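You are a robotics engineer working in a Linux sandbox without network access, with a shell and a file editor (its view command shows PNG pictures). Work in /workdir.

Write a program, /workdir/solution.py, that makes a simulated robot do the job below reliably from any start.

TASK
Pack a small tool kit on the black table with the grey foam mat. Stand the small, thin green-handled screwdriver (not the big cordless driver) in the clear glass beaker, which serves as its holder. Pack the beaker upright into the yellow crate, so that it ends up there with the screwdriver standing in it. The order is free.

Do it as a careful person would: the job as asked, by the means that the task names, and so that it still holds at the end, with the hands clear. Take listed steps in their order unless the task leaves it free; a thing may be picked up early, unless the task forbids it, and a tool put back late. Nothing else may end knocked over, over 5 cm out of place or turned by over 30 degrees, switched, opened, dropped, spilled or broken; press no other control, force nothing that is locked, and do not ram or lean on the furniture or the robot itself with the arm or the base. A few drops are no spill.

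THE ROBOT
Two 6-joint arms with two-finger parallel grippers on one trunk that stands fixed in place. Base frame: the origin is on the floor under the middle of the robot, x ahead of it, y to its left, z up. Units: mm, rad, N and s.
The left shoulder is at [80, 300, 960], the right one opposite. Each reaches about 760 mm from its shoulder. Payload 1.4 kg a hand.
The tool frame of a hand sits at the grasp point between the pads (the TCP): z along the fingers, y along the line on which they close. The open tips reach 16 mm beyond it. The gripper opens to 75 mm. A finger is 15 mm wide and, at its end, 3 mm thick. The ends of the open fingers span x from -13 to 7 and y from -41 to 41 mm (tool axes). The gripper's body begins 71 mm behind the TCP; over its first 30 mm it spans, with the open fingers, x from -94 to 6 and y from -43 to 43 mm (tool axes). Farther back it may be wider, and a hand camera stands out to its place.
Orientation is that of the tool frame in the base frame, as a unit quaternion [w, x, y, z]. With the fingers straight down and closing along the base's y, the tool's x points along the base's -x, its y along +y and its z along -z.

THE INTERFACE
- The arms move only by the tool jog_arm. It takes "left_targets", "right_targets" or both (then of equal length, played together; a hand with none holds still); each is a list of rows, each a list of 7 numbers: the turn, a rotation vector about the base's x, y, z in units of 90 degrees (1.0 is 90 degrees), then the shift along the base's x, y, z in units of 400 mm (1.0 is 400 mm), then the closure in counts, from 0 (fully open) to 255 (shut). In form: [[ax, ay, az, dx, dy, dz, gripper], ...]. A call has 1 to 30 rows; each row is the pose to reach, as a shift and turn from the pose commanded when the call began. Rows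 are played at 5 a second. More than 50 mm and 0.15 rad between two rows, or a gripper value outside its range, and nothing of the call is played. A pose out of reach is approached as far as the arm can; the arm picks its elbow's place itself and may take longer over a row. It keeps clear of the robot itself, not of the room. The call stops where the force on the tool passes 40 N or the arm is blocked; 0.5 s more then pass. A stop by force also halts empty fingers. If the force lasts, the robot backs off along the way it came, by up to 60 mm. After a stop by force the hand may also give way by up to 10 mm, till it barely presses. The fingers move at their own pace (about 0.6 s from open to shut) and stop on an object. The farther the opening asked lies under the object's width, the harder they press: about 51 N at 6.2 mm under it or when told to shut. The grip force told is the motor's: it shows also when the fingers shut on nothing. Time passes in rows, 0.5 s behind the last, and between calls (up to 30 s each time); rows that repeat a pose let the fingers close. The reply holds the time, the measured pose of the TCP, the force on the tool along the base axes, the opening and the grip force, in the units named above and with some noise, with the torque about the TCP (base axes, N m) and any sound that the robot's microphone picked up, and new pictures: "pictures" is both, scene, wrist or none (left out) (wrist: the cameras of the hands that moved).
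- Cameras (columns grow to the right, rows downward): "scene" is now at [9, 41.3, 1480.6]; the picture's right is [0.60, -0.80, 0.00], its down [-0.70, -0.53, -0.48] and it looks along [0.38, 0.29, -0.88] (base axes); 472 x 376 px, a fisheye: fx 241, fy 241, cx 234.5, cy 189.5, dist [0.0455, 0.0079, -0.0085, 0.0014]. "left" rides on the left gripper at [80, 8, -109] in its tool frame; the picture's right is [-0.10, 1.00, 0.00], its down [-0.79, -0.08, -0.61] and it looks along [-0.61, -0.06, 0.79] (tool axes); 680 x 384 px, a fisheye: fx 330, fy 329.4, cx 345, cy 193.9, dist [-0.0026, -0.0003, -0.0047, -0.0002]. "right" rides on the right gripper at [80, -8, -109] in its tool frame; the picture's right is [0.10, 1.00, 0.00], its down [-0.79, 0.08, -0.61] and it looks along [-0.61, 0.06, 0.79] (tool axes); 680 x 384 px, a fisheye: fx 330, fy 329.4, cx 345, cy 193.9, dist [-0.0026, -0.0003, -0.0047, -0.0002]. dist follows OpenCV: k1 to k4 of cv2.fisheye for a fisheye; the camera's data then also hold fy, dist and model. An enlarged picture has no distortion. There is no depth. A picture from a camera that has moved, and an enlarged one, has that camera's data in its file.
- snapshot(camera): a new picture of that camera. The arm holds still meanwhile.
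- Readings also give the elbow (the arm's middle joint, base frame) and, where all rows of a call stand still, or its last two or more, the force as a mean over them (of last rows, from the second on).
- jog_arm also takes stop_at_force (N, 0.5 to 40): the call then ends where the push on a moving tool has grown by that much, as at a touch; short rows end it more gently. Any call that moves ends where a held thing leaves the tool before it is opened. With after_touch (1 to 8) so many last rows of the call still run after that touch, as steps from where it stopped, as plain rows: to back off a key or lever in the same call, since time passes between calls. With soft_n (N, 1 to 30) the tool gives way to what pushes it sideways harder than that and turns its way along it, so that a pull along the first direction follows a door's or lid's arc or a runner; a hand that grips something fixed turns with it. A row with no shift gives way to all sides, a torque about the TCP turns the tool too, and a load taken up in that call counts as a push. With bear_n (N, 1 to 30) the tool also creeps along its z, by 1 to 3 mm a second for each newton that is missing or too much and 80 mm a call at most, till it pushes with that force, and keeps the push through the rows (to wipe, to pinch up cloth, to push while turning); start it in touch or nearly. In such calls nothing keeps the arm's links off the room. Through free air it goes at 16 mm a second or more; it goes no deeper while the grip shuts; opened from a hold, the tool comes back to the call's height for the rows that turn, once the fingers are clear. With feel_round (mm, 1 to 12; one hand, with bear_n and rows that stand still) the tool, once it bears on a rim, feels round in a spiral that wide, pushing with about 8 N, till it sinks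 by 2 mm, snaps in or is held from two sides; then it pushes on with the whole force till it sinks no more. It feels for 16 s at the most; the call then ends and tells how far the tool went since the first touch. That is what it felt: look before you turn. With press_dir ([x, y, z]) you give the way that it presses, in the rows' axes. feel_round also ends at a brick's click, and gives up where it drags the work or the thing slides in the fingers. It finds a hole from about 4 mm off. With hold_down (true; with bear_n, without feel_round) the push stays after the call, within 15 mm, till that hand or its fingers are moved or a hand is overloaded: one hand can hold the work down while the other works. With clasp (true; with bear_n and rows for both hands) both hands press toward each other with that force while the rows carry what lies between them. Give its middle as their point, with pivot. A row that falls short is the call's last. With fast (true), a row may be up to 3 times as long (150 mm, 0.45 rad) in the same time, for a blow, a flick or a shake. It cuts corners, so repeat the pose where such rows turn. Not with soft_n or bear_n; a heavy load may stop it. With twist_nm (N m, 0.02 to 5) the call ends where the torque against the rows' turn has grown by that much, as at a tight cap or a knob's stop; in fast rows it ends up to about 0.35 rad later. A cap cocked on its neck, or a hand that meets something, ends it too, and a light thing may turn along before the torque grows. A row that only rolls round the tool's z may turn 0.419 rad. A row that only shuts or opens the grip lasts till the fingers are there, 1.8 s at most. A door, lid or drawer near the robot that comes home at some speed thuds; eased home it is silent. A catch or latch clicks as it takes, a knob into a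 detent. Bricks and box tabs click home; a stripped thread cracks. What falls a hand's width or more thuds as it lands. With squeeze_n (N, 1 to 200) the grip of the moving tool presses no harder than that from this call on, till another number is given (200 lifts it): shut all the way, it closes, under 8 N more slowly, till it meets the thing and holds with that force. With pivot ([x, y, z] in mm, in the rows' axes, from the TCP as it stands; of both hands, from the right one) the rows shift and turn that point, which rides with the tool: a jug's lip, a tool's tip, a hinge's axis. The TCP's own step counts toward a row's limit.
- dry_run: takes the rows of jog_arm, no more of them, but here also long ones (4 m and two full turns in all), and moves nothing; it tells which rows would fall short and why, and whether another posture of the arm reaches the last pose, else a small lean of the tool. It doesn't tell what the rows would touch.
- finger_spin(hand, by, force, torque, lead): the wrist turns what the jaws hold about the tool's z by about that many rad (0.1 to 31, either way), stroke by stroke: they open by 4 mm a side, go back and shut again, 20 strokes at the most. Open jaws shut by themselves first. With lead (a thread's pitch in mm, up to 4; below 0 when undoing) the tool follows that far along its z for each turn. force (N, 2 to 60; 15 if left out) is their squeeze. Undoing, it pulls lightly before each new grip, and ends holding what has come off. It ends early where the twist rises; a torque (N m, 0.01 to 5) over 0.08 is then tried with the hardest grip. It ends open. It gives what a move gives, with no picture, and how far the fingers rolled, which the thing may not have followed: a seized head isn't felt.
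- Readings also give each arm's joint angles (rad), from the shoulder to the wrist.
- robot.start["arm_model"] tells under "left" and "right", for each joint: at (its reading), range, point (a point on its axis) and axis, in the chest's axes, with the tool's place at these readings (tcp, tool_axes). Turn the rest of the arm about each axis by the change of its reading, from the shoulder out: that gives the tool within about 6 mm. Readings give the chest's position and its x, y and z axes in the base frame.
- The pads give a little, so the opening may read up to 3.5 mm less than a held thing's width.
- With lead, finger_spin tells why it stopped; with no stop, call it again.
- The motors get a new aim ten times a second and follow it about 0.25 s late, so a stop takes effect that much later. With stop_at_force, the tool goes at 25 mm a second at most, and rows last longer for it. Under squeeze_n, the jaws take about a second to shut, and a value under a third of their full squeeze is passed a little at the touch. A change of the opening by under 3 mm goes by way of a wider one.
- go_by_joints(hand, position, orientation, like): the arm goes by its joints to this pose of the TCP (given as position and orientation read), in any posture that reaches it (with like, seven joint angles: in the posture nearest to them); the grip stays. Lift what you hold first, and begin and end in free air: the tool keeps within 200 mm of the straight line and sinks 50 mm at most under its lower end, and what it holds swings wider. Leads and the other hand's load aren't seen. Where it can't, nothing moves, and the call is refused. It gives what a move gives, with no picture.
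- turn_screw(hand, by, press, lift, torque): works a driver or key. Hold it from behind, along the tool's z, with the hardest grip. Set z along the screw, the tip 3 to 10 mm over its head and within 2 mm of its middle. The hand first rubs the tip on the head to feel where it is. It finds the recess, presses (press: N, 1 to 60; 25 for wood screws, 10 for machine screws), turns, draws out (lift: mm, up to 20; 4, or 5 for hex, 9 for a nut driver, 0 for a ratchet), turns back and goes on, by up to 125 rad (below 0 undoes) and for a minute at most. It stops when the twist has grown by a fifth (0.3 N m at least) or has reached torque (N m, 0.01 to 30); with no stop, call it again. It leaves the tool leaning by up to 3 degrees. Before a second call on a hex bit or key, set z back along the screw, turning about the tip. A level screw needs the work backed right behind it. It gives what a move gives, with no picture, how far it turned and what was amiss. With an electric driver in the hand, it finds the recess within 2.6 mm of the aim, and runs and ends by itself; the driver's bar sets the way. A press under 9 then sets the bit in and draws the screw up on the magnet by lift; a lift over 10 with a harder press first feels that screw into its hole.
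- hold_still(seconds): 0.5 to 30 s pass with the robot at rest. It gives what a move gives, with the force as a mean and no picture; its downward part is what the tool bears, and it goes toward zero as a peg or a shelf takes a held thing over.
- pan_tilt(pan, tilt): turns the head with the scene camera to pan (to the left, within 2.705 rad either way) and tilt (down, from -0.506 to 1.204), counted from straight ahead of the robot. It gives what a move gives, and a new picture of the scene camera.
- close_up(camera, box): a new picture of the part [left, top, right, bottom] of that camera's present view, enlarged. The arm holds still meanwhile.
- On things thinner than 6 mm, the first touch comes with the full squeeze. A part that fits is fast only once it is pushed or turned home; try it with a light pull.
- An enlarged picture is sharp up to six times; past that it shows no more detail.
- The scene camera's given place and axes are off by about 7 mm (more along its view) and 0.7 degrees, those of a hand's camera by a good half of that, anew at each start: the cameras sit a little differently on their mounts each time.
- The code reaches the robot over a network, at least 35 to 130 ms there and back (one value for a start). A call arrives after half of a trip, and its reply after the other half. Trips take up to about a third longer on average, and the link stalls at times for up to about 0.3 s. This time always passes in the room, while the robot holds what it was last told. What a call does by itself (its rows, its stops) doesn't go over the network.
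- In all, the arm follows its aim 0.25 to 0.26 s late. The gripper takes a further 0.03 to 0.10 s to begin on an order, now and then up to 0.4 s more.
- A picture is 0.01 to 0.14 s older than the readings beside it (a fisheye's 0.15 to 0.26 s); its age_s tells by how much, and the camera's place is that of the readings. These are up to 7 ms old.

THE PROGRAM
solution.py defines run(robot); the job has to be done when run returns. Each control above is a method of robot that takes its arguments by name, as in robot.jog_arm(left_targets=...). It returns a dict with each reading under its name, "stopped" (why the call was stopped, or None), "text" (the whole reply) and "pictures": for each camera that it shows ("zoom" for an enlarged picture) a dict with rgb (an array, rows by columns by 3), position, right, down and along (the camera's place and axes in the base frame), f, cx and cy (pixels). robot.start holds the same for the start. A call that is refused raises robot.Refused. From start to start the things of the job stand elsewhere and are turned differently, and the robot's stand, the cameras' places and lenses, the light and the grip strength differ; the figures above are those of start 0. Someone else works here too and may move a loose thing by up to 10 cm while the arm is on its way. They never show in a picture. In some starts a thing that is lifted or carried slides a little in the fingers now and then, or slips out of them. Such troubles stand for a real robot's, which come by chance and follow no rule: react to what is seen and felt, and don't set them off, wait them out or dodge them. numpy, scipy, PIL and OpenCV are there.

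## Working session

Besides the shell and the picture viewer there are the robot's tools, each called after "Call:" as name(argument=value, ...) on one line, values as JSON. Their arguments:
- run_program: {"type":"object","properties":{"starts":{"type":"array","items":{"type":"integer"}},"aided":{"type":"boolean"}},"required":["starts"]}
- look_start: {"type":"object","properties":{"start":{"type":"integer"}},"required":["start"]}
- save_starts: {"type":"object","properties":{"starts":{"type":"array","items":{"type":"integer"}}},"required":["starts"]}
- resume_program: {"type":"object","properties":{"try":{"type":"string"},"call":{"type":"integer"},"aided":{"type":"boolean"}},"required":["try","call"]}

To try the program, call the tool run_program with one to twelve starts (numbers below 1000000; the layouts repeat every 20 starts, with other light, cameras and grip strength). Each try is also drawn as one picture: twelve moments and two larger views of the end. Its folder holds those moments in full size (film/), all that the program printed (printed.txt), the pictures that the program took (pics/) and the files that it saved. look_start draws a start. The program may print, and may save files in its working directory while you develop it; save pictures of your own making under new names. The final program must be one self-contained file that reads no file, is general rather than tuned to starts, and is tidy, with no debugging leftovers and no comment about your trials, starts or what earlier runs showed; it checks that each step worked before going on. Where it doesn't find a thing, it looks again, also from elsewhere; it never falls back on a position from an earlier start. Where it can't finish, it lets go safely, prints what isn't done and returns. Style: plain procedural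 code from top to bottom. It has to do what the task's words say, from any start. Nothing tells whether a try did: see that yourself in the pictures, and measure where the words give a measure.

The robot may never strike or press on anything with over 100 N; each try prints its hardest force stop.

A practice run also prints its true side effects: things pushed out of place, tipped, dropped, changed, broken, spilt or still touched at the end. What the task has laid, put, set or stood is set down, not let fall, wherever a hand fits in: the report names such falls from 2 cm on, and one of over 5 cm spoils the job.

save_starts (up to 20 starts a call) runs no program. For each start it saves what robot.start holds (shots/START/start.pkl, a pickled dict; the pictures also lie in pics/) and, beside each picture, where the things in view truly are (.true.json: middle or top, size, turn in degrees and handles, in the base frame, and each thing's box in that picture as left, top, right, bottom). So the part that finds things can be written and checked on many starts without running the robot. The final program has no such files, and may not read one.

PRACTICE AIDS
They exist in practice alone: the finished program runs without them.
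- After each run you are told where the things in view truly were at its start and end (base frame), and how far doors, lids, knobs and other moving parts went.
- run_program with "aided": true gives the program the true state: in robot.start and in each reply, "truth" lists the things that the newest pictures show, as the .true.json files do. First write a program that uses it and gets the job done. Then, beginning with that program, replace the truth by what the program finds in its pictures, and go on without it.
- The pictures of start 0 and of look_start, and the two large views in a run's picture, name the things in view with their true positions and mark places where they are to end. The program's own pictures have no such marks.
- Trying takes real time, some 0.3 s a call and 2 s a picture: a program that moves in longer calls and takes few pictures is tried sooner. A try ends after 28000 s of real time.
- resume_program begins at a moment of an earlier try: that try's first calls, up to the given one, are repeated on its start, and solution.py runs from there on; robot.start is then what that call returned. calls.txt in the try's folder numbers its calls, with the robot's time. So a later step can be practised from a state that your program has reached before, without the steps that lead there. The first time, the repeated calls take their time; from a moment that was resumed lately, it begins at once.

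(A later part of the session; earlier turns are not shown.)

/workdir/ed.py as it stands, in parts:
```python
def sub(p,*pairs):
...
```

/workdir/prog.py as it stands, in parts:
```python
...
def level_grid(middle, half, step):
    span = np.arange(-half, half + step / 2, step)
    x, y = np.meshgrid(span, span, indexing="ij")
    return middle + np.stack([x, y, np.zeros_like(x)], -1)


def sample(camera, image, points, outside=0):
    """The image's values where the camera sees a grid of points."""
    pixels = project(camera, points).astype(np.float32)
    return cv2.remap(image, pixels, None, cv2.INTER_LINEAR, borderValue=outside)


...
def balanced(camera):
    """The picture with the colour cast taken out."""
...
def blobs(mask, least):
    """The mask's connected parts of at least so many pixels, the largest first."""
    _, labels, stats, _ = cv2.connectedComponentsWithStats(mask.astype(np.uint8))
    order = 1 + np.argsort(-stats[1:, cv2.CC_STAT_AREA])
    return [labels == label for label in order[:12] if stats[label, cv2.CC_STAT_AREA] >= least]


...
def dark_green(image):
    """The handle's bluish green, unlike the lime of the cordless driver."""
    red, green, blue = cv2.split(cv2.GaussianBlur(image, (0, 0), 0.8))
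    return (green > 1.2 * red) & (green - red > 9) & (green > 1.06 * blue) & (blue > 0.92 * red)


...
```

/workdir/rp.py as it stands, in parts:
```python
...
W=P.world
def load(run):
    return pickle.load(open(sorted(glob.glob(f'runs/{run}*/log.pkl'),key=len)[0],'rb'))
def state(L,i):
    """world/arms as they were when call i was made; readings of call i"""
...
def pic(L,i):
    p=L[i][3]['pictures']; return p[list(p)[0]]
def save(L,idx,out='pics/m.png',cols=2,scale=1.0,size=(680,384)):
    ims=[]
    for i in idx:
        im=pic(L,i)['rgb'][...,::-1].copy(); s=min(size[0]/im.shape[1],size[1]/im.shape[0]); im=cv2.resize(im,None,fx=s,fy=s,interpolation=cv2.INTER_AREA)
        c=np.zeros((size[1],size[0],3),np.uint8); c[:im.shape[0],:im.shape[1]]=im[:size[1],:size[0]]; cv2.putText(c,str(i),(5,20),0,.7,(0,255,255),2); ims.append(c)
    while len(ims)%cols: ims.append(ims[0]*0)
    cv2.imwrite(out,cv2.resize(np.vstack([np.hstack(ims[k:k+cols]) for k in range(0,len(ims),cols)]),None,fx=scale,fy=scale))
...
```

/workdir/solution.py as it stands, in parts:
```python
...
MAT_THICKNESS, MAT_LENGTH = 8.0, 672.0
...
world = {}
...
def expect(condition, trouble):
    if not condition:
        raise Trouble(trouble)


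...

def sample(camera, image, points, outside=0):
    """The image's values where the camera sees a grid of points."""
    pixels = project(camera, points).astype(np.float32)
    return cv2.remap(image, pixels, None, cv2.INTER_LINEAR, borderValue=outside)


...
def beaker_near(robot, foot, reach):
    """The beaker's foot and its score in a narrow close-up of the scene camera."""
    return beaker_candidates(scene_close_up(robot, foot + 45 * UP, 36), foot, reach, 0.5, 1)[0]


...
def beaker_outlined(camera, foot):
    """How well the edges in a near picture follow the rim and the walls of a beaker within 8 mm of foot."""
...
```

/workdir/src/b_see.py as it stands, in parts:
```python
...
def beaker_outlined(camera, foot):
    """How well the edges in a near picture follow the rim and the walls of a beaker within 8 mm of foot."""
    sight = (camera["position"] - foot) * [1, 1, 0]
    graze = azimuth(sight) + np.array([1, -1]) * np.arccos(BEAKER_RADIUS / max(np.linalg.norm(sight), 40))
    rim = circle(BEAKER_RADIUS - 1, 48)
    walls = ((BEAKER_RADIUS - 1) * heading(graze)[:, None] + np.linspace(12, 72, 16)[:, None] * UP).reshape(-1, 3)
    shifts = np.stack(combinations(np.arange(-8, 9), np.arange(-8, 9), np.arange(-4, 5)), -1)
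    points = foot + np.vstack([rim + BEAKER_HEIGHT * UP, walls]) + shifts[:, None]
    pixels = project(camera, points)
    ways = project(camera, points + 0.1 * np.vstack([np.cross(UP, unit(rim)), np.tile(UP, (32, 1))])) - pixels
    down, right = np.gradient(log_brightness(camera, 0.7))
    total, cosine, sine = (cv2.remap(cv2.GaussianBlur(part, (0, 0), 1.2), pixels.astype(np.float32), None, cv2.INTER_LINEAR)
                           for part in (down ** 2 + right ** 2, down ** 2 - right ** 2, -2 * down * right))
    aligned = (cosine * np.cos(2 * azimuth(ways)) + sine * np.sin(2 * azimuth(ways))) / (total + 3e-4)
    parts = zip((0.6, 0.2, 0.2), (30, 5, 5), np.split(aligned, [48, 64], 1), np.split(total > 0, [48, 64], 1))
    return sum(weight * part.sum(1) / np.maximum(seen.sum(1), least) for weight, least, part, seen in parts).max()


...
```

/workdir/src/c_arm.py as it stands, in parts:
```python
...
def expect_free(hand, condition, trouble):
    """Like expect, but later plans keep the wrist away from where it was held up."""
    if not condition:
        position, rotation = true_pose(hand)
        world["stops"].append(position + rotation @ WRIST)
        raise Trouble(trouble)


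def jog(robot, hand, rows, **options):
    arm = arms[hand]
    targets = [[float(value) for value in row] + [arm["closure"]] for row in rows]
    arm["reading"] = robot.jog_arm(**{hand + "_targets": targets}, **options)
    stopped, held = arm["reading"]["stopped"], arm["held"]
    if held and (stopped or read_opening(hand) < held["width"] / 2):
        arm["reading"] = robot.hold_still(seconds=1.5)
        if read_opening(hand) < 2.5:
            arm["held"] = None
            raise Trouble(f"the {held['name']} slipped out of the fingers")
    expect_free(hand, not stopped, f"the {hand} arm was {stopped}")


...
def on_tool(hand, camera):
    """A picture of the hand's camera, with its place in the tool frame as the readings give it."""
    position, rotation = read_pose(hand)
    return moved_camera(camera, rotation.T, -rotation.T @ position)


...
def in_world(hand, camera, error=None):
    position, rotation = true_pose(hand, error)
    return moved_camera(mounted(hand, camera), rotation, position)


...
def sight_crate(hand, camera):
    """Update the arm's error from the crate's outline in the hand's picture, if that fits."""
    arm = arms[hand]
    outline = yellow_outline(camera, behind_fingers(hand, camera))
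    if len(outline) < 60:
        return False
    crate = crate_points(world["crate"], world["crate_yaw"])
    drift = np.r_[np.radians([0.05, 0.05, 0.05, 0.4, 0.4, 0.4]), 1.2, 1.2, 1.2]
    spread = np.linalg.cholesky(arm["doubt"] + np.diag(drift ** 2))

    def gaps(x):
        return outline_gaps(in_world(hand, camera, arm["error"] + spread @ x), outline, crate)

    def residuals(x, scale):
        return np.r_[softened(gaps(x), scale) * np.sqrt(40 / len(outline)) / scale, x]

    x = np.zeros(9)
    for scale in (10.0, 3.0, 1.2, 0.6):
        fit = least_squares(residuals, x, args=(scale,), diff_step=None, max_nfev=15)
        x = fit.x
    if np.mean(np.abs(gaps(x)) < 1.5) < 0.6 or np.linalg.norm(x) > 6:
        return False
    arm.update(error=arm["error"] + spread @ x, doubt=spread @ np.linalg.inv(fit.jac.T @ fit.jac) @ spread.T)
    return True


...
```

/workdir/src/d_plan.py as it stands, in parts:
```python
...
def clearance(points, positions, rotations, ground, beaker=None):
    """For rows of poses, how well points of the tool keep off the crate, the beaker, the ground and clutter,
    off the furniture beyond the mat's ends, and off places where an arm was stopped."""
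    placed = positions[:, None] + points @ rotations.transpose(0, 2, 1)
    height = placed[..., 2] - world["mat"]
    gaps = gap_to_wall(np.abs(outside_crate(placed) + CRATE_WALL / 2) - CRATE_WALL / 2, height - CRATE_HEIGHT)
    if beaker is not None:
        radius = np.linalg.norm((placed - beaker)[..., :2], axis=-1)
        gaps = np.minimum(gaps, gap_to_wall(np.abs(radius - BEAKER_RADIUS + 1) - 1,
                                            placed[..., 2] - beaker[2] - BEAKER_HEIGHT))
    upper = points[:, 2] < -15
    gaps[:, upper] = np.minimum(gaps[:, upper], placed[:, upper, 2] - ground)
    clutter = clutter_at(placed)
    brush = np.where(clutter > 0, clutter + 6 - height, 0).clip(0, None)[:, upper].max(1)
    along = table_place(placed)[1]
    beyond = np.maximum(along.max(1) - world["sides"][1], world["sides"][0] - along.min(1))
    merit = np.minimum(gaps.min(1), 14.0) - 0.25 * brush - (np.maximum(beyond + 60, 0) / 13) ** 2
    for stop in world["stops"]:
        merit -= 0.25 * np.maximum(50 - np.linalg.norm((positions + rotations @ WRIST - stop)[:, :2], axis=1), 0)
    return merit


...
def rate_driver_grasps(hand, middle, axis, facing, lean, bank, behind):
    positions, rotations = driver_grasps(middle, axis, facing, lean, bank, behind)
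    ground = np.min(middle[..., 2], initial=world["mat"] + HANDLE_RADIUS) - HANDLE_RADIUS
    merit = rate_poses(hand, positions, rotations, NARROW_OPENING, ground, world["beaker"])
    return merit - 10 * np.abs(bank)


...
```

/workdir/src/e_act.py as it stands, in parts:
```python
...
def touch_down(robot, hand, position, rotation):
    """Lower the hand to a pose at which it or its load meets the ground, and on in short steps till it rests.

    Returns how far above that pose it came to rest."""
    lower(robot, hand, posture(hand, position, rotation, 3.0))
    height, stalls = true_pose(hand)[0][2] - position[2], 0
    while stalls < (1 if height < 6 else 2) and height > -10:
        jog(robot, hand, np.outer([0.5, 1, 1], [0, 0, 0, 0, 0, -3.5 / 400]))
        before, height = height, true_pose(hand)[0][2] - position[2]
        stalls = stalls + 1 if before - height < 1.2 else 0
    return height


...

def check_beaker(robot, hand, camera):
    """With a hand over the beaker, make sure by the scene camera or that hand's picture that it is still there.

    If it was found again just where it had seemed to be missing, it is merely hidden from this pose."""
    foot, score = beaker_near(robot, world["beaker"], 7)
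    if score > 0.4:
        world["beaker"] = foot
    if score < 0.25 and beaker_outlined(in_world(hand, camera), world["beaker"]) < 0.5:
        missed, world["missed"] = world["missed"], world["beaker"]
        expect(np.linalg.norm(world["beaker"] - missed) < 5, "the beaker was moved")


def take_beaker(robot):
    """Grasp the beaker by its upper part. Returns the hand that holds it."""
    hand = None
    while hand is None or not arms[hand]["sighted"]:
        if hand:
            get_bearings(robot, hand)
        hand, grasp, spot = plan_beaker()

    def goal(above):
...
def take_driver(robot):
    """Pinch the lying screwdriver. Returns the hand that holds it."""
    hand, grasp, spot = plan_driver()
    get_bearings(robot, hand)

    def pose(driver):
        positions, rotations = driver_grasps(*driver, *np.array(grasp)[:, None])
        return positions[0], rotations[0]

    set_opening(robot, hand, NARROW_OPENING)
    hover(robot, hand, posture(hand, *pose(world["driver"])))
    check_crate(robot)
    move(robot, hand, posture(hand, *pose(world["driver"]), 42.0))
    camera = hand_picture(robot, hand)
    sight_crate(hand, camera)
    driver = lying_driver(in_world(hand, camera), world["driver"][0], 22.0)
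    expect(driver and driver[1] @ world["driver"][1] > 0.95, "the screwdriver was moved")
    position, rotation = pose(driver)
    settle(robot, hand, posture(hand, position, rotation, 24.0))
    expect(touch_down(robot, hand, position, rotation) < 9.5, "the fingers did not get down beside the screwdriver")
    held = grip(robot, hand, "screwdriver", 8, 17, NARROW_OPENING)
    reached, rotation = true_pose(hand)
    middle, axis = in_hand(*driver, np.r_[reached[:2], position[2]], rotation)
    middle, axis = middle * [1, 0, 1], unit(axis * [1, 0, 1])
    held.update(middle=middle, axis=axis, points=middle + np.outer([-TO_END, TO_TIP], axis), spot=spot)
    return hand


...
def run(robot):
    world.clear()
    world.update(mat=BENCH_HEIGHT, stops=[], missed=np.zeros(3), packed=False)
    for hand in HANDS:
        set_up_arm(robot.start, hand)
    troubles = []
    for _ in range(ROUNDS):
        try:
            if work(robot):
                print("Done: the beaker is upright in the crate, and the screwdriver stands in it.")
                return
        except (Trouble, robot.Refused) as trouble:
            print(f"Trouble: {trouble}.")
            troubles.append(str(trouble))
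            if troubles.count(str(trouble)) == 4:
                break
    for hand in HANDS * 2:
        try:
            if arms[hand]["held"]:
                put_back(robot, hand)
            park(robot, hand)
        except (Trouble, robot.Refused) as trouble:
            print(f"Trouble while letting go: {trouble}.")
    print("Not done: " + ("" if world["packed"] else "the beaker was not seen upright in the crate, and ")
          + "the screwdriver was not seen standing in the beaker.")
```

```bash
cd /workdir && sed -n 362,370p runs/014_start238/trace.txt | cut -c1-160; python3 - <<'E'
from rp import *
L=load('014_start238')
idx=[i for i,l in enumerate(L) if l[0]=='snapshot' and 'take_driver' in l[1]]
print(idx)
save(L,idx[-4::3],cols=2)
for i in idx:
    state(L,i); h=L[i][2]['camera']; cam=P.in_world(h,P.on_tool(h,pic(L,i)))
    near=W['driver'][0]
    grid=P.level_grid(near,72,.75); top=P.sample(cam,P.balanced(cam),grid)
    for part in P.blobs(P.dark_green(top),180/.75**2):
        pts=grid[part]; sp,ax=np.linalg.eigh(np.cov(pts[:,:2].T)); s=near-cam['position']
        print(i,pts.mean(0),np.sqrt(12*sp),ax[:,1].round(2),W['driver'][1].round(2),'elev',np.degrees(np.arctan2(-s[2],np.hypot(*s[:2]))))
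E
```

```text
 242.3         #151 jog l n=17 d=[262.6,-119.1,21.3] -> [374.,341.1,1056.3] F=[1.2, 0.7, 2.8] w=27.1 g=0.0  
 242.3       settle(,left,[0.08,-0.55,2.35,0.28,2.14,0.58],3.00) => None
 242.3     check_crate() => None
 242.3       #152 close_up scene 
 245.1     #153 jog l n=10 d=[12.3,-1.8,-114.3] -> [386.4,339.1,944.8] F=[-1.3, 2.1, 0.8] w=27.1 g=0.1  
 245.1     #154 snapshot left ['taken']
 245.1     sight_crate(left,{..}) => True err [ 0.3 -0.4  0.1  0.7  1.1 -0. ] [-4.2 -5.7  4.2] tcp [-7.6 -4.1  5. ]
 245.1     lying_driver({..},[388.1,347.3,892.7],22.00) => None
 245.1 work() !! the screwdriver was moved
[85, 109, 135, 154, 166, 178, 190]
85 [337.9 588.5 900.7] [13.3 44.9] [-0.9 -0.5] [-0.9 -0.5  0. ] elev 61.81464607753483
109 [355.7 349.7 892.7] [13.5 42.9] [-0.4  0.9] [-0.4  0.9  0. ] elev 83.98943457608722
135 [363.8 352.3 892.7] [13.8 43.9] [-0.4  0.9] [-0.4  0.9  0. ] elev 83.4212253220293
154 [417.3 369.3 892.7] [15.3 98.3] [-0.8 -0.7] [-0.8 -0.7  0. ] elev 22.296973372153683
166 [403.  360.  892.7] [14.1 88. ] [-0.8 -0.7] [-0.8 -0.6  0. ] elev 21.835240789951094
178 [408.3 366.2 892.7] [ 14.  100.4] [-0.8 -0.7] [-0.8 -0.6  0. ] elev 19.38730563426309
190 [402.8 358.5 892.7] [14.3 87.4] [-0.8 -0.7] [-0.8 -0.7  0. ] elev 21.913524529446253
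```

View /workdir/pics/m.png

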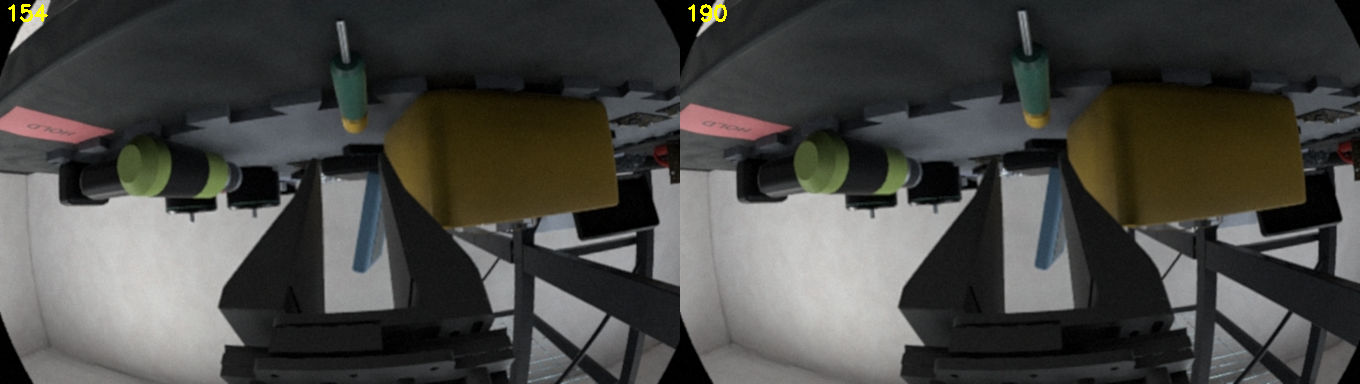

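```bash
cd /workdir && grep -hE "stopped|left the tool" runs/01*/trace.txt | cut -c1-330 | sort | uniq | head -20
```

```text
  39.6         #27 jog l n=10 d=[-6.6,5.4,114.7] -> [595.7,-14.8,1031.4] F=[1.2, -1.0, 0.4] w=18.1 g=0.2 stopped in row 10 (left hand): the held thing left the tool; the commanded pose is now the measured one ['stopped in row 10 (left hand): the held thing left the tool; the commanded pose is now the measured one']
 103.1         #69 jog l n=10 d=[-5.4,2.9,114.5] -> [592.2,-38.8,1018.4] F=[-8.4, 5.1, -4.0] w=26.6 g=0.2 stopped in row 10 (left hand): the held thing left the tool; the commanded pose is now the measured one ['stopped in row 10 (left hand): the held thing left the tool; the commanded pose is now the measured one']
 185.5 work() !! the left arm was stopped in row 1 (left hand): the held thing left the tool; the commanded pose is now the measured one
 206.0   take_driver() !! the left arm was stopped in row 1 (left hand): the held thing left the tool; the commanded pose is now the measured one
 222.7     #144 jog l n=3 d=[0.,0.,0.] -> [498.8,162.9,917.7] F=[-0.5, -0.2, 0.6] w=0.0 g=45.0 stopped in row 1 (left hand): the held thing left the tool; the commanded pose is now the measured one ['stopped in row 1 (left hand): the held thing left the tool; the commanded pose is now the measured one']
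```

```bash
cd /workdir && cp -r src src_v014 && python3 - <<'E'
from ed import sub
sub('src/d_plan.py',
('''    beyond = np.maximum(along.max(1) - world["sides"][1], world["sides"][0] - along.min(1))
''','''    beyond = np.maximum(along.max(1) - world["sides"][0], world["sides"][1] - along.min(1)) - MAT_LENGTH
'''))
sub('src/c_arm.py',
('''    stopped, held = arm["reading"]["stopped"], arm["held"]
''','''    stopped, held = arm["reading"]["stopped"] or "", arm["held"]
'''),
('''    expect_free(hand, not stopped, f"the {hand} arm was {stopped}")
''','''    expect("left the tool" not in stopped, "the fingers lost their grip")
    expect_free(hand, not stopped, f"the {hand} arm was {stopped}")
'''))
sub('src/e_act.py',
('(1 if height < 6 else 2)','(1 if height < 2.5 else 2)'),
(('def check_beaker','def take_beaker'),'''def missing(name, place):
    """A thing that does not show was moved, unless it has been found again just where it last seemed missing."""
    before, world["missing"] = world["missing"], place
    expect(np.linalg.norm(place - before) < 5, f"the {name} was moved")


def check_beaker(robot, hand, camera):
    """With a hand over the beaker, make sure by the scene camera or that hand's picture that it is still there."""
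    foot, score = beaker_near(robot, world["beaker"], 7)
    if score > 0.4:
        world["beaker"] = foot
    if score < 0.25 and beaker_outlined(in_world(hand, camera), world["beaker"]) < 0.5:
        missing("beaker", world["beaker"])


'''),
('''    expect(driver and driver[1] @ world["driver"][1] > 0.95, "the screwdriver was moved")
''','''    if driver is None or driver[1] @ world["driver"][1] < 0.95:
        driver = world["driver"]
        missing("screwdriver", driver[0])
'''),
('missed=np.zeros(3)','missing=np.zeros(3)'))
E
./build.sh && python3 -m pyflakes solution.py 2>/dev/null; awk 'length>120' solution.py | wc -l; grep -c "development" solution.py
```

```text
1298 prog.py
2
0
```

```bash
cd /workdir && for r in runs/012_*; do echo -n "$r "; grep -h "map_table" $r/trace.txt | sed 's/np.float64//g' | awk '{print $(NF-1), $NF}' | sed -E 's/\.[0-9]+//g' | tr '\n' ' '; echo; done; awk 'length>120{print FILENAME": "FNR": "$0}' src/[a-e]*.py
```

```text
runs/012_start101 ((-336), (326)) ((-339), (326)) ((-339), (326)) ((-339), (326)) 
runs/012_start102 ((-359), (306)) ((-360), (305)) ((-360), (305)) ((-360), (305)) 
runs/012_start104 ((-360), (305)) ((-360), (305)) ((-360), (305)) ((-360), (305)) 
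runs/012_start105 ((-358), (308)) ((-358), (308)) ((-358), (308)) ((-358), (307)) ((-358), (307)) 
runs/012_start106 ((-360), (306)) ((-360), (306)) ((-360), (306)) ((-360), (306)) ((-360), (306)) 
runs/012_start107 ((-363), (303)) ((-363), (303)) ((-360), (302)) ((-360), (302)) ((-360), (303)) 
runs/012_start109 ((-360), (306)) ((-360), (306)) ((-360), (306)) ((-360), (306)) ((-360), (306)) 
runs/012_start113 ((-348), (317)) ((-347), (318)) ((-348), (317)) ((-347), (318)) 
runs/012_start118 ((-362), (201)) ((-362), (203)) ((-362), (203)) ((-362), (205)) 
runs/012_start16 ((-358), (307)) ((-358), (307)) ((-359), (307)) ((-359), (307)) 
runs/012_start17 ((-359), (306)) ((-359), (306)) ((-359), (306)) ((-359), (306)) 
runs/012_start19 ((-358), (307)) ((-359), (306)) ((-359), (306)) ((-359), (306)) ((-359), (306)) 
src/b_see.py: 240:     total, cosine, sine = (cv2.remap(cv2.GaussianBlur(part, (0, 0), 1.2), pixels.astype(np.float32), None, cv2.INTER_LINEAR)
src/d_plan.py: 182:         merit = rate_driver_grasps(hand, middle, axis, *grasps) - 0.08 * np.abs(grasps[3] - 8) - 3 * np.abs(grasps[1] - 0.3)
```

```bash
cd /workdir && python3 - <<'E'
from ed import sub
sub('src/b_see.py',
(('    total, cosine, sine = (cv2.remap','    aligned = '),'''    total, cosine, sine = (
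        cv2.remap(cv2.GaussianBlur(part, (0, 0), 1.2), pixels.astype(np.float32), None, cv2.INTER_LINEAR)
        for part in (down ** 2 + right ** 2, down ** 2 - right ** 2, -2 * down * right))
'''),
('def sample(camera, image, points, outside=0):','def sample(camera, image, points):'),
(', None, cv2.INTER_LINEAR, borderValue=outside)',', None, cv2.INTER_LINEAR)'))
sub('src/d_plan.py',
('''        merit = rate_driver_grasps(hand, middle, axis, *grasps) - 0.08 * np.abs(grasps[3] - 8) - 3 * np.abs(grasps[1] - 0.3)
''','''        merit = rate_driver_grasps(hand, middle, axis, *grasps)
        merit -= 0.08 * np.abs(grasps[3] - 8) + 3 * np.abs(grasps[1] - 0.3)
'''))
sub('src/c_arm.py',('args=(scale,), diff_step=None, max_nfev=15','args=(scale,), max_nfev=15'))
E
grep -n "outside=" src/*.py; grep -n "sample(" src/*.py; ./build.sh; python3 - <<'E'
import ast,re
s=open('/workdir/solution.py').read(); t=ast.parse(s)
names=[n.name for n in t.body if isinstance(n,(ast.FunctionDef,ast.ClassDef))]
for n in t.body:
    if isinstance(n,ast.Assign):
        for x in ast.walk(n.targets[0]):
            if isinstance(x,ast.Name): names.append(x.id)
print([n for n in names if len(re.findall(r'\b'+n+r'\b',s))<2])
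E
```

```text
src/a_base.py:177:def sample(camera, image, points, outside=0):
src/a_base.py:177:def sample(camera, image, points, outside=0):
src/b_see.py:122:    top = sample(camera, balanced(camera), grid)
src/b_see.py:178:    top = sample(camera, log_brightness(camera, 0.6), level_grid(middle, half + radius + 14, step))
src/b_see.py:251:    top = sample(camera, balanced(camera), grid)
1298 prog.py
['run']Traceback (most recent call last):
  File "<stdin>", line 2, in <module>
  File "/workdir/ed.py", line 7, in sub
    assert a in s,a; s=s.replace(a,b)
           ^^^^^^
AssertionError: def sample(camera, image, points, outside=0):
```

```bash
cd /workdir && python3 - <<'E'
from ed import sub
sub('src/b_see.py',
(('    total, cosine, sine = (cv2.remap','    aligned = '),'''    total, cosine, sine = (
        cv2.remap(cv2.GaussianBlur(part, (0, 0), 1.2), pixels.astype(np.float32), None, cv2.INTER_LINEAR)
        for part in (down ** 2 + right ** 2, down ** 2 - right ** 2, -2 * down * right))
'''))
sub('src/a_base.py',
('def sample(camera, image, points, outside=0):','def sample(camera, image, points):'),
(', None, cv2.INTER_LINEAR, borderValue=outside)',', None, cv2.INTER_LINEAR)'))
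sub('src/d_plan.py',
('''        merit = rate_driver_grasps(hand, middle, axis, *grasps) - 0.08 * np.abs(grasps[3] - 8) - 3 * np.abs(grasps[1] - 0.3)
''','''        merit = rate_driver_grasps(hand, middle, axis, *grasps)
        merit -= 0.08 * np.abs(grasps[3] - 8) + 3 * np.abs(grasps[1] - 0.3)
'''))
sub('src/c_arm.py',('args=(scale,), diff_step=None, max_nfev=15','args=(scale,), max_nfev=15'))
E
./build.sh; awk 'length>120' solution.py | wc -l; tail -5 solution.py
```

```text
1300 prog.py
0
            park(robot, hand)
        except (Trouble, robot.Refused) as trouble:
            print(f"Trouble while letting go: {trouble}.")
    print("Not done: " + ("" if world["packed"] else "the beaker was not seen upright in the crate, and ")
          + "the screwdriver was not seen standing in the beaker.")
```

Call:
run_program(starts=[300,301,302,303,304,305,306,307,309,318])

```text
start 300: the program ran to its end; ended at 171 s after 113 calls; force stops 0; side effects: none; picture: runs/015_start300/film.png
truly, at the start (base frame, mm): trim screwdriver middle [661.0, 275.0, 894.0], turned 164.0 degrees; glass beaker middle [610.0, 10.0, 925.0], turned -113.0 degrees; yellow crate top [610.0, 160.0, 892.0], turned 180.0 degrees; square sensor board middle [570.0, 340.0, 890.0], turned 180.0 degrees; red tag middle [504.0, -120.0, 881.0], its own corners [[546.0, -95.0, 880.0], [461.0, -95.0, 880.0], [461.0, -145.0, 880.0], [546.0, -145.0, 880.0]], 100% lying open; video transmitter board middle [622.0, 331.0, 890.0], turned -100.0 degrees; yellow crate middle [610.0, 160.0, 923.0], turned 180.0 degrees; cordless driver middle [589.0, -118.0, 908.0], turned 4.0 degrees; medium heat sink middle [706.0, 325.0, 892.0], turned 165.0 degrees; driver chuck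 middle [650.0, -61.0, 908.0], turned to 0.0 degrees (shut 0.0, open 360.0); long camera bracket middle [738.0, 183.0, 901.0], turned -130.0 degrees; foam insert middle [634.0, 577.0, 910.0], turned -168.0 degrees; long heat sink middle [696.0, 80.0, 892.0], turned -120.0 degrees; large motor middle [739.0, -158.0, 919.0], turned -150.0 degrees; hardware bag middle [772.0, 278.0, 897.0], turned -177.0 degrees; open foam box middle [206.0, 628.0, 926.0], turned -179.0 degrees
truly, at the end (base frame, mm): trim screwdriver middle [625.0, 156.0, 943.0], turned 176.0 degrees; glass beaker middle [614.0, 159.0, 930.0], turned -86.0 degrees; open foam box middle [206.0, 628.0, 926.0], turned -179.0 degrees; open sleeve box middle [85.0, 607.0, 924.0], turned -148.0 degrees; red tag middle [504.0, -120.0, 881.0], its own corners [[546.0, -95.0, 880.0], [461.0, -95.0, 880.0], [461.0, -145.0, 880.0], [546.0, -145.0, 880.0]], 100% lying open; square sensor board middle [570.0, 340.0, 890.0], turned 180.0 degrees; cordless driver middle [589.0, -118.0, 908.0], turned 4.0 degrees; video transmitter board middle [622.0, 331.0, 890.0], turned -100.0 degrees; yellow crate middle [610.0, 160.0, 923.0], turned 180.0 degrees
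truly, parts that move: driver chuck turns from 0 (shut) to 360 (open) degrees: 0 at the start, 0 to 0 on the way, -0 at the end; driver trigger slides from 0 (shut) to 6 (open) mm: -0 at the start, -0 to -0 on the way, -0 at the end
Trouble: the beaker was moved.
Done: the beaker is upright in the crate, and the screwdriver stands in it.

start 301: the program ran to its end; ended at 150 s after 92 calls; force stops 0; side effects: none; picture: runs/015_start301/film.png
truly, at the start (base frame, mm): trim screwdriver middle [661.0, 225.0, 894.0], turned 164.0 degrees; glass beaker middle [590.0, -50.0, 925.0], turned 180.0 degrees; yellow crate top [598.0, 87.0, 892.0], turned -9.0 degrees; red tag middle [504.0, -170.0, 881.0], its own corners [[546.0, -145.0, 880.0], [461.0, -145.0, 880.0], [461.0, -195.0, 880.0], [546.0, -195.0, 880.0]], 100% lying open; square sensor board middle [570.0, 290.0, 890.0], turned 180.0 degrees; video transmitter board middle [622.0, 281.0, 890.0], turned -100.0 degrees; cordless driver middle [589.0, -168.0, 908.0], turned 4.0 degrees; yellow crate middle [598.0, 87.0, 923.0], turned -9.0 degrees; medium heat sink middle [706.0, 275.0, 892.0], turned 165.0 degrees; driver chuck middle [650.0, -111.0, 908.0], turned to 0.0 degrees (shut 0.0, open 360.0); foam insert middle [634.0, 527.0, 910.0], turned -168.0 degrees; open foam box middle [206.0, 578.0, 926.0], turned -179.0 degrees; large motor middle [739.0, -208.0, 919.0], turned -150.0 degrees; tied wire coil middle [775.0, 323.0, 894.0], turned -100.0 degrees; hardware bag middle [772.0, 228.0, 897.0], turned -177.0 degrees; long camera bracket middle [738.0, 133.0, 901.0], turned -130.0 degrees
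truly, at the end (base frame, mm): trim screwdriver middle [598.0, 83.0, 939.0], turned 154.0 degrees; glass beaker middle [598.0, 84.0, 930.0], turned 172.0 degrees; open foam box middle [206.0, 578.0, 926.0], turned -179.0 degrees; open sleeve box middle [85.0, 557.0, 924.0], turned -148.0 degrees; red tag middle [504.0, -170.0, 881.0], its own corners [[546.0, -145.0, 880.0], [461.0, -145.0, 880.0], [461.0, -195.0, 880.0], [546.0, -195.0, 880.0]], 100% lying open; square sensor board middle [570.0, 290.0, 890.0], turned 180.0 degrees; cordless driver middle [589.0, -168.0, 908.0], turned 4.0 degrees; video transmitter board middle [622.0, 281.0, 890.0], turned -100.0 degrees
truly, parts that move: driver chuck turns from 0 (shut) to 360 (open) degrees: 0 at the start, 0 to 0 on the way, -0 at the end; driver trigger slides from 0 (shut) to 6 (open) mm: -0 at the start, -0 to -0 on the way, -0 at the end
Done: the beaker is upright in the crate, and the screwdriver stands in it.

start 302: the program ran to its end; ended at 146 s after 91 calls; force stops 0; side effects: none; picture: runs/015_start302/film.png
truly, at the start (base frame, mm): trim screwdriver middle [661.0, 225.0, 894.0], turned 164.0 degrees; glass beaker middle [603.0, -39.0, 925.0], turned 149.0 degrees; yellow crate top [610.0, 110.0, 892.0], turned 180.0 degrees; red tag middle [504.0, -170.0, 881.0], its own corners [[546.0, -145.0, 880.0], [461.0, -145.0, 880.0], [461.0, -195.0, 880.0], [546.0, -195.0, 880.0]], 100% lying open; square sensor board middle [570.0, 290.0, 890.0], turned 180.0 degrees; video transmitter board middle [622.0, 281.0, 890.0], turned -100.0 degrees; cordless driver middle [589.0, -168.0, 908.0], turned 4.0 degrees; yellow crate middle [610.0, 110.0, 923.0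], turned 180.0 degrees; medium heat sink middle [706.0, 275.0, 892.0], turned 165.0 degrees; driver chuck middle [650.0, -111.0, 908.0], turned to 0.0 degrees (shut 0.0, open 360.0); foam insert middle [634.0, 527.0, 910.0], turned -168.0 degrees; open foam box middle [206.0, 578.0, 926.0], turned -179.0 degrees; large motor middle [739.0, -208.0, 919.0], turned -150.0 degrees; tied wire coil middle [775.0, 323.0, 894.0], turned -100.0 degrees; hardware bag middle [772.0, 228.0, 897.0], turned -177.0 degrees; long camera bracket middle [738.0, 133.0, 901.0], turned -130.0 degrees
truly, at the end (base frame, mm): trim screwdriver middle [624.0, 100.0, 943.0], turned 155.0 degrees; glass beaker middle [614.0, 107.0, 930.0], turned -178.0 degrees; open foam box middle [206.0, 578.0, 926.0], turned -179.0 degrees; open sleeve box middle [85.0, 557.0, 924.0], turned -148.0 degrees; red tag middle [504.0, -170.0, 881.0], its own corners [[546.0, -145.0, 880.0], [461.0, -145.0, 880.0], [461.0, -195.0, 880.0], [546.0, -195.0, 880.0]], 100% lying open; square sensor board middle [570.0, 290.0, 890.0], turned 180.0 degrees; cordless driver middle [589.0, -168.0, 908.0], turned 4.0 degrees; video transmitter board middle [622.0, 281.0, 890.0], turned -100.0 degrees
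truly, parts that move: driver chuck turns from 0 (shut) to 360 (open) degrees: 0 at the start, 0 to 0 on the way, -0 at the end; driver trigger slides from 0 (shut) to 6 (open) mm: -0 at the start, -0 to -0 on the way, -0 at the end
Done: the beaker is upright in the crate, and the screwdriver stands in it.

start 303: the program ran to its end; ended at 155 s after 100 calls; force stops 0; side effects: none; picture: runs/015_start303/film.png
truly, at the start (base frame, mm): trim screwdriver middle [661.0, 225.0, 894.0], turned 164.0 degrees; glass beaker middle [582.0, -22.0, 925.0], turned 130.0 degrees; yellow crate top [610.0, 110.0, 892.0], turned 180.0 degrees; red tag middle [504.0, -170.0, 881.0], its own corners [[546.0, -145.0, 880.0], [461.0, -145.0, 880.0], [461.0, -195.0, 880.0], [546.0, -195.0, 880.0]], 100% lying open; square sensor board middle [570.0, 290.0, 890.0], turned 180.0 degrees; video transmitter board middle [622.0, 281.0, 890.0], turned -100.0 degrees; cordless driver middle [589.0, -168.0, 908.0], turned 4.0 degrees; yellow crate middle [610.0, 110.0, 923.0], turned 180.0 degrees; medium heat sink middle [706.0, 275.0, 892.0], turned 165.0 degrees; driver chuck middle [650.0, -111.0, 908.0], turned to 0.0 degrees (shut 0.0, open 360.0); foam insert middle [634.0, 527.0, 910.0], turned -168.0 degrees; large motor middle [739.0, -208.0, 919.0], turned -150.0 degrees; tied wire coil middle [775.0, 323.0, 894.0], turned -100.0 degrees; hardware bag middle [772.0, 228.0, 897.0], turned -177.0 degrees; long camera bracket middle [738.0, 133.0, 901.0], turned -130.0 degrees; short heat sink middle [736.0, 89.0, 892.0], turned -170.0 degrees
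truly, at the end (base frame, mm): trim screwdriver middle [623.0, 98.0, 943.0], turned 155.0 degrees; glass beaker middle [613.0, 104.0, 930.0], turned -178.0 degrees; open foam box middle [206.0, 578.0, 926.0], turned -179.0 degrees; open sleeve box middle [85.0, 557.0, 924.0], turned -148.0 degrees; red tag middle [504.0, -170.0, 881.0], its own corners [[546.0, -145.0, 880.0], [461.0, -145.0, 880.0], [461.0, -195.0, 880.0], [546.0, -195.0, 880.0]], 100% lying open; square sensor board middle [570.0, 290.0, 890.0], turned 180.0 degrees; cordless driver middle [589.0, -168.0, 908.0], turned 4.0 degrees; video transmitter board middle [622.0, 281.0, 890.0], turned -100.0 degrees
truly, parts that move: driver chuck turns from 0 (shut) to 360 (open) degrees: 0 at the start, 0 to 0 on the way, -0 at the end; driver trigger slides from 0 (shut) to 6 (open) mm: -0 at the start, -0 to -0 on the way, -0 at the end
Done: the beaker is upright in the crate, and the screwdriver stands in it.

start 304: the program ran to its end; ended at 149 s after 94 calls; force stops 0; side effects: none; picture: runs/015_start304/film.png
truly, at the start (base frame, mm): trim screwdriver middle [661.0, 225.0, 894.0], turned 164.0 degrees; glass beaker middle [644.0, -43.0, 925.0], turned -8.0 degrees; yellow crate top [610.0, 110.0, 892.0], turned 180.0 degrees; red tag middle [504.0, -170.0, 881.0], its own corners [[546.0, -145.0, 880.0], [461.0, -145.0, 880.0], [461.0, -195.0, 880.0], [546.0, -195.0, 880.0]], 100% lying open; square sensor board middle [570.0, 290.0, 890.0], turned 180.0 degrees; video transmitter board middle [622.0, 281.0, 890.0], turned -100.0 degrees; cordless driver middle [589.0, -168.0, 908.0], turned 4.0 degrees; yellow crate middle [610.0, 110.0, 923.0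], turned 180.0 degrees; medium heat sink middle [706.0, 275.0, 892.0], turned 165.0 degrees; driver chuck middle [650.0, -111.0, 908.0], turned to 0.0 degrees (shut 0.0, open 360.0); foam insert middle [634.0, 527.0, 910.0], turned -168.0 degrees; open foam box middle [206.0, 578.0, 926.0], turned -179.0 degrees; large motor middle [739.0, -208.0, 919.0], turned -150.0 degrees; tied wire coil middle [775.0, 323.0, 894.0], turned -100.0 degrees; hardware bag middle [772.0, 228.0, 897.0], turned -177.0 degrees; long camera bracket middle [738.0, 133.0, 901.0], turned -130.0 degrees
truly, at the end (base frame, mm): trim screwdriver middle [612.0, 106.0, 939.0], turned 148.0 degrees; glass beaker middle [613.0, 108.0, 930.0], turned 18.0 degrees; open foam box middle [206.0, 578.0, 926.0], turned -179.0 degrees; open sleeve box middle [85.0, 557.0, 924.0], turned -148.0 degrees; red tag middle [504.0, -170.0, 881.0], its own corners [[546.0, -145.0, 880.0], [461.0, -145.0, 880.0], [461.0, -195.0, 880.0], [546.0, -195.0, 880.0]], 100% lying open; square sensor board middle [570.0, 290.0, 890.0], turned 180.0 degrees; cordless driver middle [589.0, -168.0, 908.0], turned 4.0 degrees; video transmitter board middle [622.0, 281.0, 890.0], turned -100.0 degrees
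truly, parts that move: driver chuck turns from 0 (shut) to 360 (open) degrees: 0 at the start, 0 to 0 on the way, 0 at the end; driver trigger slides from 0 (shut) to 6 (open) mm: -0 at the start, -0 to -0 on the way, -0 at the end
Done: the beaker is upright in the crate, and the screwdriver stands in it.

start 305: the program ran to its end; ended at 158 s after 98 calls; force stops 0; side effects: none; picture: runs/015_start305/film.png
truly, at the start (base frame, mm): trim screwdriver middle [661.0, 225.0, 894.0], turned 164.0 degrees; glass beaker middle [631.0, -13.0, 925.0], turned -155.0 degrees; yellow crate top [610.0, 110.0, 892.0], turned 180.0 degrees; red tag middle [504.0, -170.0, 881.0], its own corners [[546.0, -145.0, 880.0], [461.0, -145.0, 880.0], [461.0, -195.0, 880.0], [546.0, -195.0, 880.0]], 100% lying open; square sensor board middle [570.0, 290.0, 890.0], turned 180.0 degrees; video transmitter board middle [622.0, 281.0, 890.0], turned -100.0 degrees; cordless driver middle [589.0, -168.0, 908.0], turned 4.0 degrees; yellow crate middle [610.0, 110.0, 923.0], turned 180.0 degrees; medium heat sink middle [706.0, 275.0, 892.0], turned 165.0 degrees; driver chuck middle [650.0, -111.0, 908.0], turned to 0.0 degrees (shut 0.0, open 360.0); foam insert middle [634.0, 527.0, 910.0], turned -168.0 degrees; open foam box middle [206.0, 578.0, 926.0], turned -179.0 degrees; large motor middle [739.0, -208.0, 919.0], turned -150.0 degrees; tied wire coil middle [775.0, 323.0, 894.0], turned -100.0 degrees; hardware bag middle [772.0, 228.0, 897.0], turned -177.0 degrees; long camera bracket middle [738.0, 133.0, 901.0], turned -130.0 degrees
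truly, at the end (base frame, mm): trim screwdriver middle [614.0, 106.0, 939.0], turned 159.0 degrees; glass beaker middle [614.0, 108.0, 930.0], turned -85.0 degrees; open foam box middle [206.0, 578.0, 926.0], turned -179.0 degrees; open sleeve box middle [85.0, 557.0, 924.0], turned -148.0 degrees; red tag middle [504.0, -170.0, 881.0], its own corners [[546.0, -145.0, 880.0], [461.0, -145.0, 880.0], [461.0, -195.0, 880.0], [546.0, -195.0, 880.0]], 100% lying open; square sensor board middle [570.0, 290.0, 890.0], turned -180.0 degrees; cordless driver middle [589.0, -168.0, 908.0], turned 4.0 degrees; video transmitter board middle [622.0, 281.0, 890.0], turned -100.0 degrees
truly, parts that move: driver chuck turns from 0 (shut) to 360 (open) degrees: 0 at the start, 0 to 0 on the way, -0 at the end; driver trigger slides from 0 (shut) to 6 (open) mm: -0 at the start, -0 to -0 on the way, -0 at the end
Done: the beaker is upright in the crate, and the screwdriver stands in it.

start 306: the program ran to its end; ended at 155 s after 98 calls; force stops 0; side effects: none; picture: runs/015_start306/film.png
truly, at the start (base frame, mm): trim screwdriver middle [661.0, 225.0, 894.0], turned 164.0 degrees; glass beaker middle [609.0, -31.0, 925.0], turned 120.0 degrees; yellow crate top [610.0, 110.0, 892.0], turned 180.0 degrees; red tag middle [504.0, -170.0, 881.0], its own corners [[546.0, -145.0, 880.0], [461.0, -145.0, 880.0], [461.0, -195.0, 880.0], [546.0, -195.0, 880.0]], 100% lying open; square sensor board middle [570.0, 290.0, 890.0], turned 180.0 degrees; video transmitter board middle [622.0, 281.0, 890.0], turned -100.0 degrees; cordless driver middle [589.0, -168.0, 908.0], turned 4.0 degrees; yellow crate middle [610.0, 110.0, 923.0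], turned 180.0 degrees; medium heat sink middle [706.0, 275.0, 892.0], turned 165.0 degrees; driver chuck middle [650.0, -111.0, 908.0], turned to 0.0 degrees (shut 0.0, open 360.0); foam insert middle [634.0, 527.0, 910.0], turned -168.0 degrees; open foam box middle [206.0, 578.0, 926.0], turned -179.0 degrees; large motor middle [739.0, -208.0, 919.0], turned -150.0 degrees; tied wire coil middle [775.0, 323.0, 894.0], turned -100.0 degrees; hardware bag middle [772.0, 228.0, 897.0], turned -177.0 degrees; long camera bracket middle [738.0, 133.0, 901.0], turned -130.0 degrees
truly, at the end (base frame, mm): trim screwdriver middle [615.0, 101.0, 939.0], turned 158.0 degrees; glass beaker middle [615.0, 103.0, 930.0], turned 167.0 degrees; open foam box middle [206.0, 578.0, 926.0], turned -179.0 degrees; open sleeve box middle [85.0, 557.0, 924.0], turned -148.0 degrees; red tag middle [504.0, -170.0, 881.0], its own corners [[546.0, -145.0, 880.0], [461.0, -145.0, 880.0], [461.0, -195.0, 880.0], [546.0, -195.0, 880.0]], 100% lying open; square sensor board middle [570.0, 290.0, 890.0], turned 180.0 degrees; cordless driver middle [589.0, -168.0, 908.0], turned 4.0 degrees; video transmitter board middle [622.0, 281.0, 890.0], turned -100.0 degrees
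truly, parts that move: driver chuck turns from 0 (shut) to 360 (open) degrees: 0 at the start, 0 to 0 on the way, -0 at the end; driver trigger slides from 0 (shut) to 6 (open) mm: -0 at the start, -0 to -0 on the way, -0 at the end
Done: the beaker is upright in the crate, and the screwdriver stands in it.

start 307: the program ran to its end; ended at 158 s after 99 calls; force stops 0; side effects: none; picture: runs/015_start307/film.png
truly, at the start (base frame, mm): trim screwdriver middle [661.0, 225.0, 894.0], turned 164.0 degrees; glass beaker middle [600.0, -21.0, 925.0], turned -58.0 degrees; yellow crate top [610.0, 110.0, 892.0], turned 180.0 degrees; red tag middle [504.0, -170.0, 881.0], its own corners [[546.0, -145.0, 880.0], [461.0, -145.0, 880.0], [461.0, -195.0, 880.0], [546.0, -195.0, 880.0]], 100% lying open; square sensor board middle [570.0, 290.0, 890.0], turned 180.0 degrees; video transmitter board middle [622.0, 281.0, 890.0], turned -100.0 degrees; cordless driver middle [589.0, -168.0, 908.0], turned 4.0 degrees; yellow crate middle [610.0, 110.0, 923.0], turned 180.0 degrees; medium heat sink middle [706.0, 275.0, 892.0], turned 165.0 degrees; driver chuck middle [650.0, -111.0, 908.0], turned to 0.0 degrees (shut 0.0, open 360.0); foam insert middle [634.0, 527.0, 910.0], turned -168.0 degrees; open foam box middle [206.0, 578.0, 926.0], turned -179.0 degrees; large motor middle [739.0, -208.0, 919.0], turned -150.0 degrees; tied wire coil middle [775.0, 323.0, 894.0], turned -100.0 degrees; hardware bag middle [772.0, 228.0, 897.0], turned -177.0 degrees; long camera bracket middle [738.0, 133.0, 901.0], turned -130.0 degrees
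truly, at the end (base frame, mm): trim screwdriver middle [616.0, 109.0, 943.0], turned 150.0 degrees; glass beaker middle [607.0, 113.0, 930.0], turned -75.0 degrees; open foam box middle [206.0, 578.0, 926.0], turned -179.0 degrees; open sleeve box middle [85.0, 557.0, 924.0], turned -148.0 degrees; red tag middle [504.0, -170.0, 881.0], its own corners [[546.0, -145.0, 880.0], [461.0, -145.0, 880.0], [461.0, -195.0, 880.0], [546.0, -195.0, 880.0]], 100% lying open; square sensor board middle [570.0, 290.0, 890.0], turned 180.0 degrees; cordless driver middle [589.0, -168.0, 908.0], turned 4.0 degrees; video transmitter board middle [622.0, 281.0, 890.0], turned -100.0 degrees
truly, parts that move: driver chuck turns from 0 (shut) to 360 (open) degrees: 0 at the start, 0 to 0 on the way, 0 at the end; driver trigger slides from 0 (shut) to 6 (open) mm: -0 at the start, -0 to -0 on the way, -0 at the end
Done: the beaker is upright in the crate, and the screwdriver stands in it.

start 309: the program ran to its end; ended at 163 s after 102 calls; force stops 0; side effects: none; picture: runs/015_start309/film.png
truly, at the start (base frame, mm): trim screwdriver middle [661.0, 275.0, 894.0], turned 164.0 degrees; glass beaker middle [614.0, 36.0, 925.0], turned 109.0 degrees; yellow crate top [610.0, 160.0, 892.0], turned 180.0 degrees; square sensor board middle [570.0, 340.0, 890.0], turned 180.0 degrees; red tag middle [504.0, -120.0, 881.0], its own corners [[546.0, -95.0, 880.0], [461.0, -95.0, 880.0], [461.0, -145.0, 880.0], [546.0, -145.0, 880.0]], 100% lying open; video transmitter board middle [622.0, 331.0, 890.0], turned -100.0 degrees; yellow crate middle [610.0, 160.0, 923.0], turned 180.0 degrees; cordless driver middle [589.0, -118.0, 908.0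], turned 4.0 degrees; medium heat sink middle [706.0, 325.0, 892.0], turned 165.0 degrees; driver chuck middle [650.0, -61.0, 908.0], turned to 0.0 degrees (shut 0.0, open 360.0); long camera bracket middle [738.0, 183.0, 901.0], turned -130.0 degrees; foam insert middle [634.0, 577.0, 910.0], turned -168.0 degrees; long heat sink middle [696.0, 80.0, 892.0], turned -120.0 degrees; large motor middle [739.0, -158.0, 919.0], turned -150.0 degrees; hardware bag middle [772.0, 278.0, 897.0], turned -177.0 degrees; short heat sink middle [736.0, 139.0, 892.0], turned -170.0 degrees
truly, at the end (base frame, mm): trim screwdriver middle [610.0, 155.0, 939.0], turned 163.0 degrees; glass beaker middle [610.0, 157.0, 930.0], turned -177.0 degrees; open foam box middle [206.0, 628.0, 926.0], turned -179.0 degrees; open sleeve box middle [85.0, 607.0, 924.0], turned -148.0 degrees; red tag middle [504.0, -120.0, 881.0], its own corners [[546.0, -95.0, 880.0], [461.0, -95.0, 880.0], [461.0, -145.0, 880.0], [546.0, -145.0, 880.0]], 100% lying open; square sensor board middle [570.0, 340.0, 890.0], turned 180.0 degrees; cordless driver middle [589.0, -118.0, 908.0], turned 4.0 degrees; video transmitter board middle [622.0, 331.0, 890.0], turned -100.0 degrees; yellow crate middle [610.0, 160.0, 923.0], turned 180.0 degrees
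truly, parts that move: driver chuck turns from 0 (shut) to 360 (open) degrees: 0 at the start, 0 to 0 on the way, -0 at the end; driver trigger slides from 0 (shut) to 6 (open) mm: -0 at the start, -0 to -0 on the way, -0 at the end
Done: the beaker is upright in the crate, and the screwdriver stands in it.

start 318: the program ran to its end; ended at 138 s after 92 calls; force stops 0; side effects: none; picture: runs/015_start318/film.png
truly, at the start (base frame, mm): trim screwdriver middle [343.0, 591.0, 894.0], turned -151.0 degrees; glass beaker middle [462.0, 354.0, 925.0], turned 145.0 degrees; square sensor board middle [234.0, 573.0, 890.0], turned -135.0 degrees; video transmitter board middle [277.0, 604.0, 890.0], turned -55.0 degrees; yellow crate middle [382.0, 470.0, 923.0], turned 33.0 degrees; foam insert middle [111.0, 785.0, 910.0], turned -123.0 degrees; tied wire coil middle [355.0, 741.0, 894.0], turned -55.0 degrees; hardware bag middle [420.0, 672.0, 897.0], turned -132.0 degrees; long camera bracket middle [463.0, 581.0, 901.0], turned -85.0 degrees; short camera bracket middle [419.0, 759.0, 901.0], turned -95.0 degrees; tiny camera bracket middle [391.0, 790.0, 901.0], turned -135.0 degrees; long heat sink middle [506.0, 478.0, 892.0], turned -75.0 degrees; power board middle [221.0, 891.0, 923.0], turned -115.0 degrees; grey foam mat middle [532.0, 576.0, 884.0], turned -135.0 degrees; hardware bag middle [377.0, 842.0, 897.0], turned -135.0 degrees; open foam box middle [-228.0, 519.0, 926.0], turned -134.0 degrees
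truly, at the end (base frame, mm): trim screwdriver middle [392.0, 473.0, 943.0], turned -148.0 degrees; glass beaker middle [382.0, 468.0, 930.0], turned 135.0 degrees; yellow crate top [382.0, 470.0, 892.0], turned 33.0 degrees; square sensor board middle [234.0, 573.0, 890.0], turned -135.0 degrees; video transmitter board middle [277.0, 604.0, 890.0], turned -55.0 degrees; yellow crate middle [382.0, 470.0, 923.0], turned 33.0 degrees; medium heat sink middle [341.0, 658.0, 892.0], turned -150.0 degrees; foam insert middle [111.0, 785.0, 910.0], turned -123.0 degrees; open foam box middle [-228.0, 519.0, 926.0], turned -134.0 degrees; long camera bracket middle [463.0, 581.0, 901.0], turned -85.0 degrees; tied wire coil middle [355.0, 741.0, 894.0], turned -55.0 degrees; hardware bag middle [420.0, 672.0, 897.0], turned -132.0 degrees; short heat sink middle [493.0, 548.0, 892.0], turned -125.0 degrees; long heat sink middle [506.0, 478.0, 892.0], turned -75.0 degrees; open sleeve box middle [-298.0, 419.0, 924.0], turned -103.0 degrees; short camera bracket middle [419.0, 759.0, 901.0], turned -95.0 degrees
truly, parts that move: driver chuck turns from 0 (shut) to 360 (open) degrees: 0 at the start, 0 to 0 on the way, -0 at the end; driver trigger slides from 0 (shut) to 6 (open) mm: -0 at the start, -0 to -0 on the way, -0 at the end
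Done: the beaker is upright in the crate, and the screwdriver stands in it.
```

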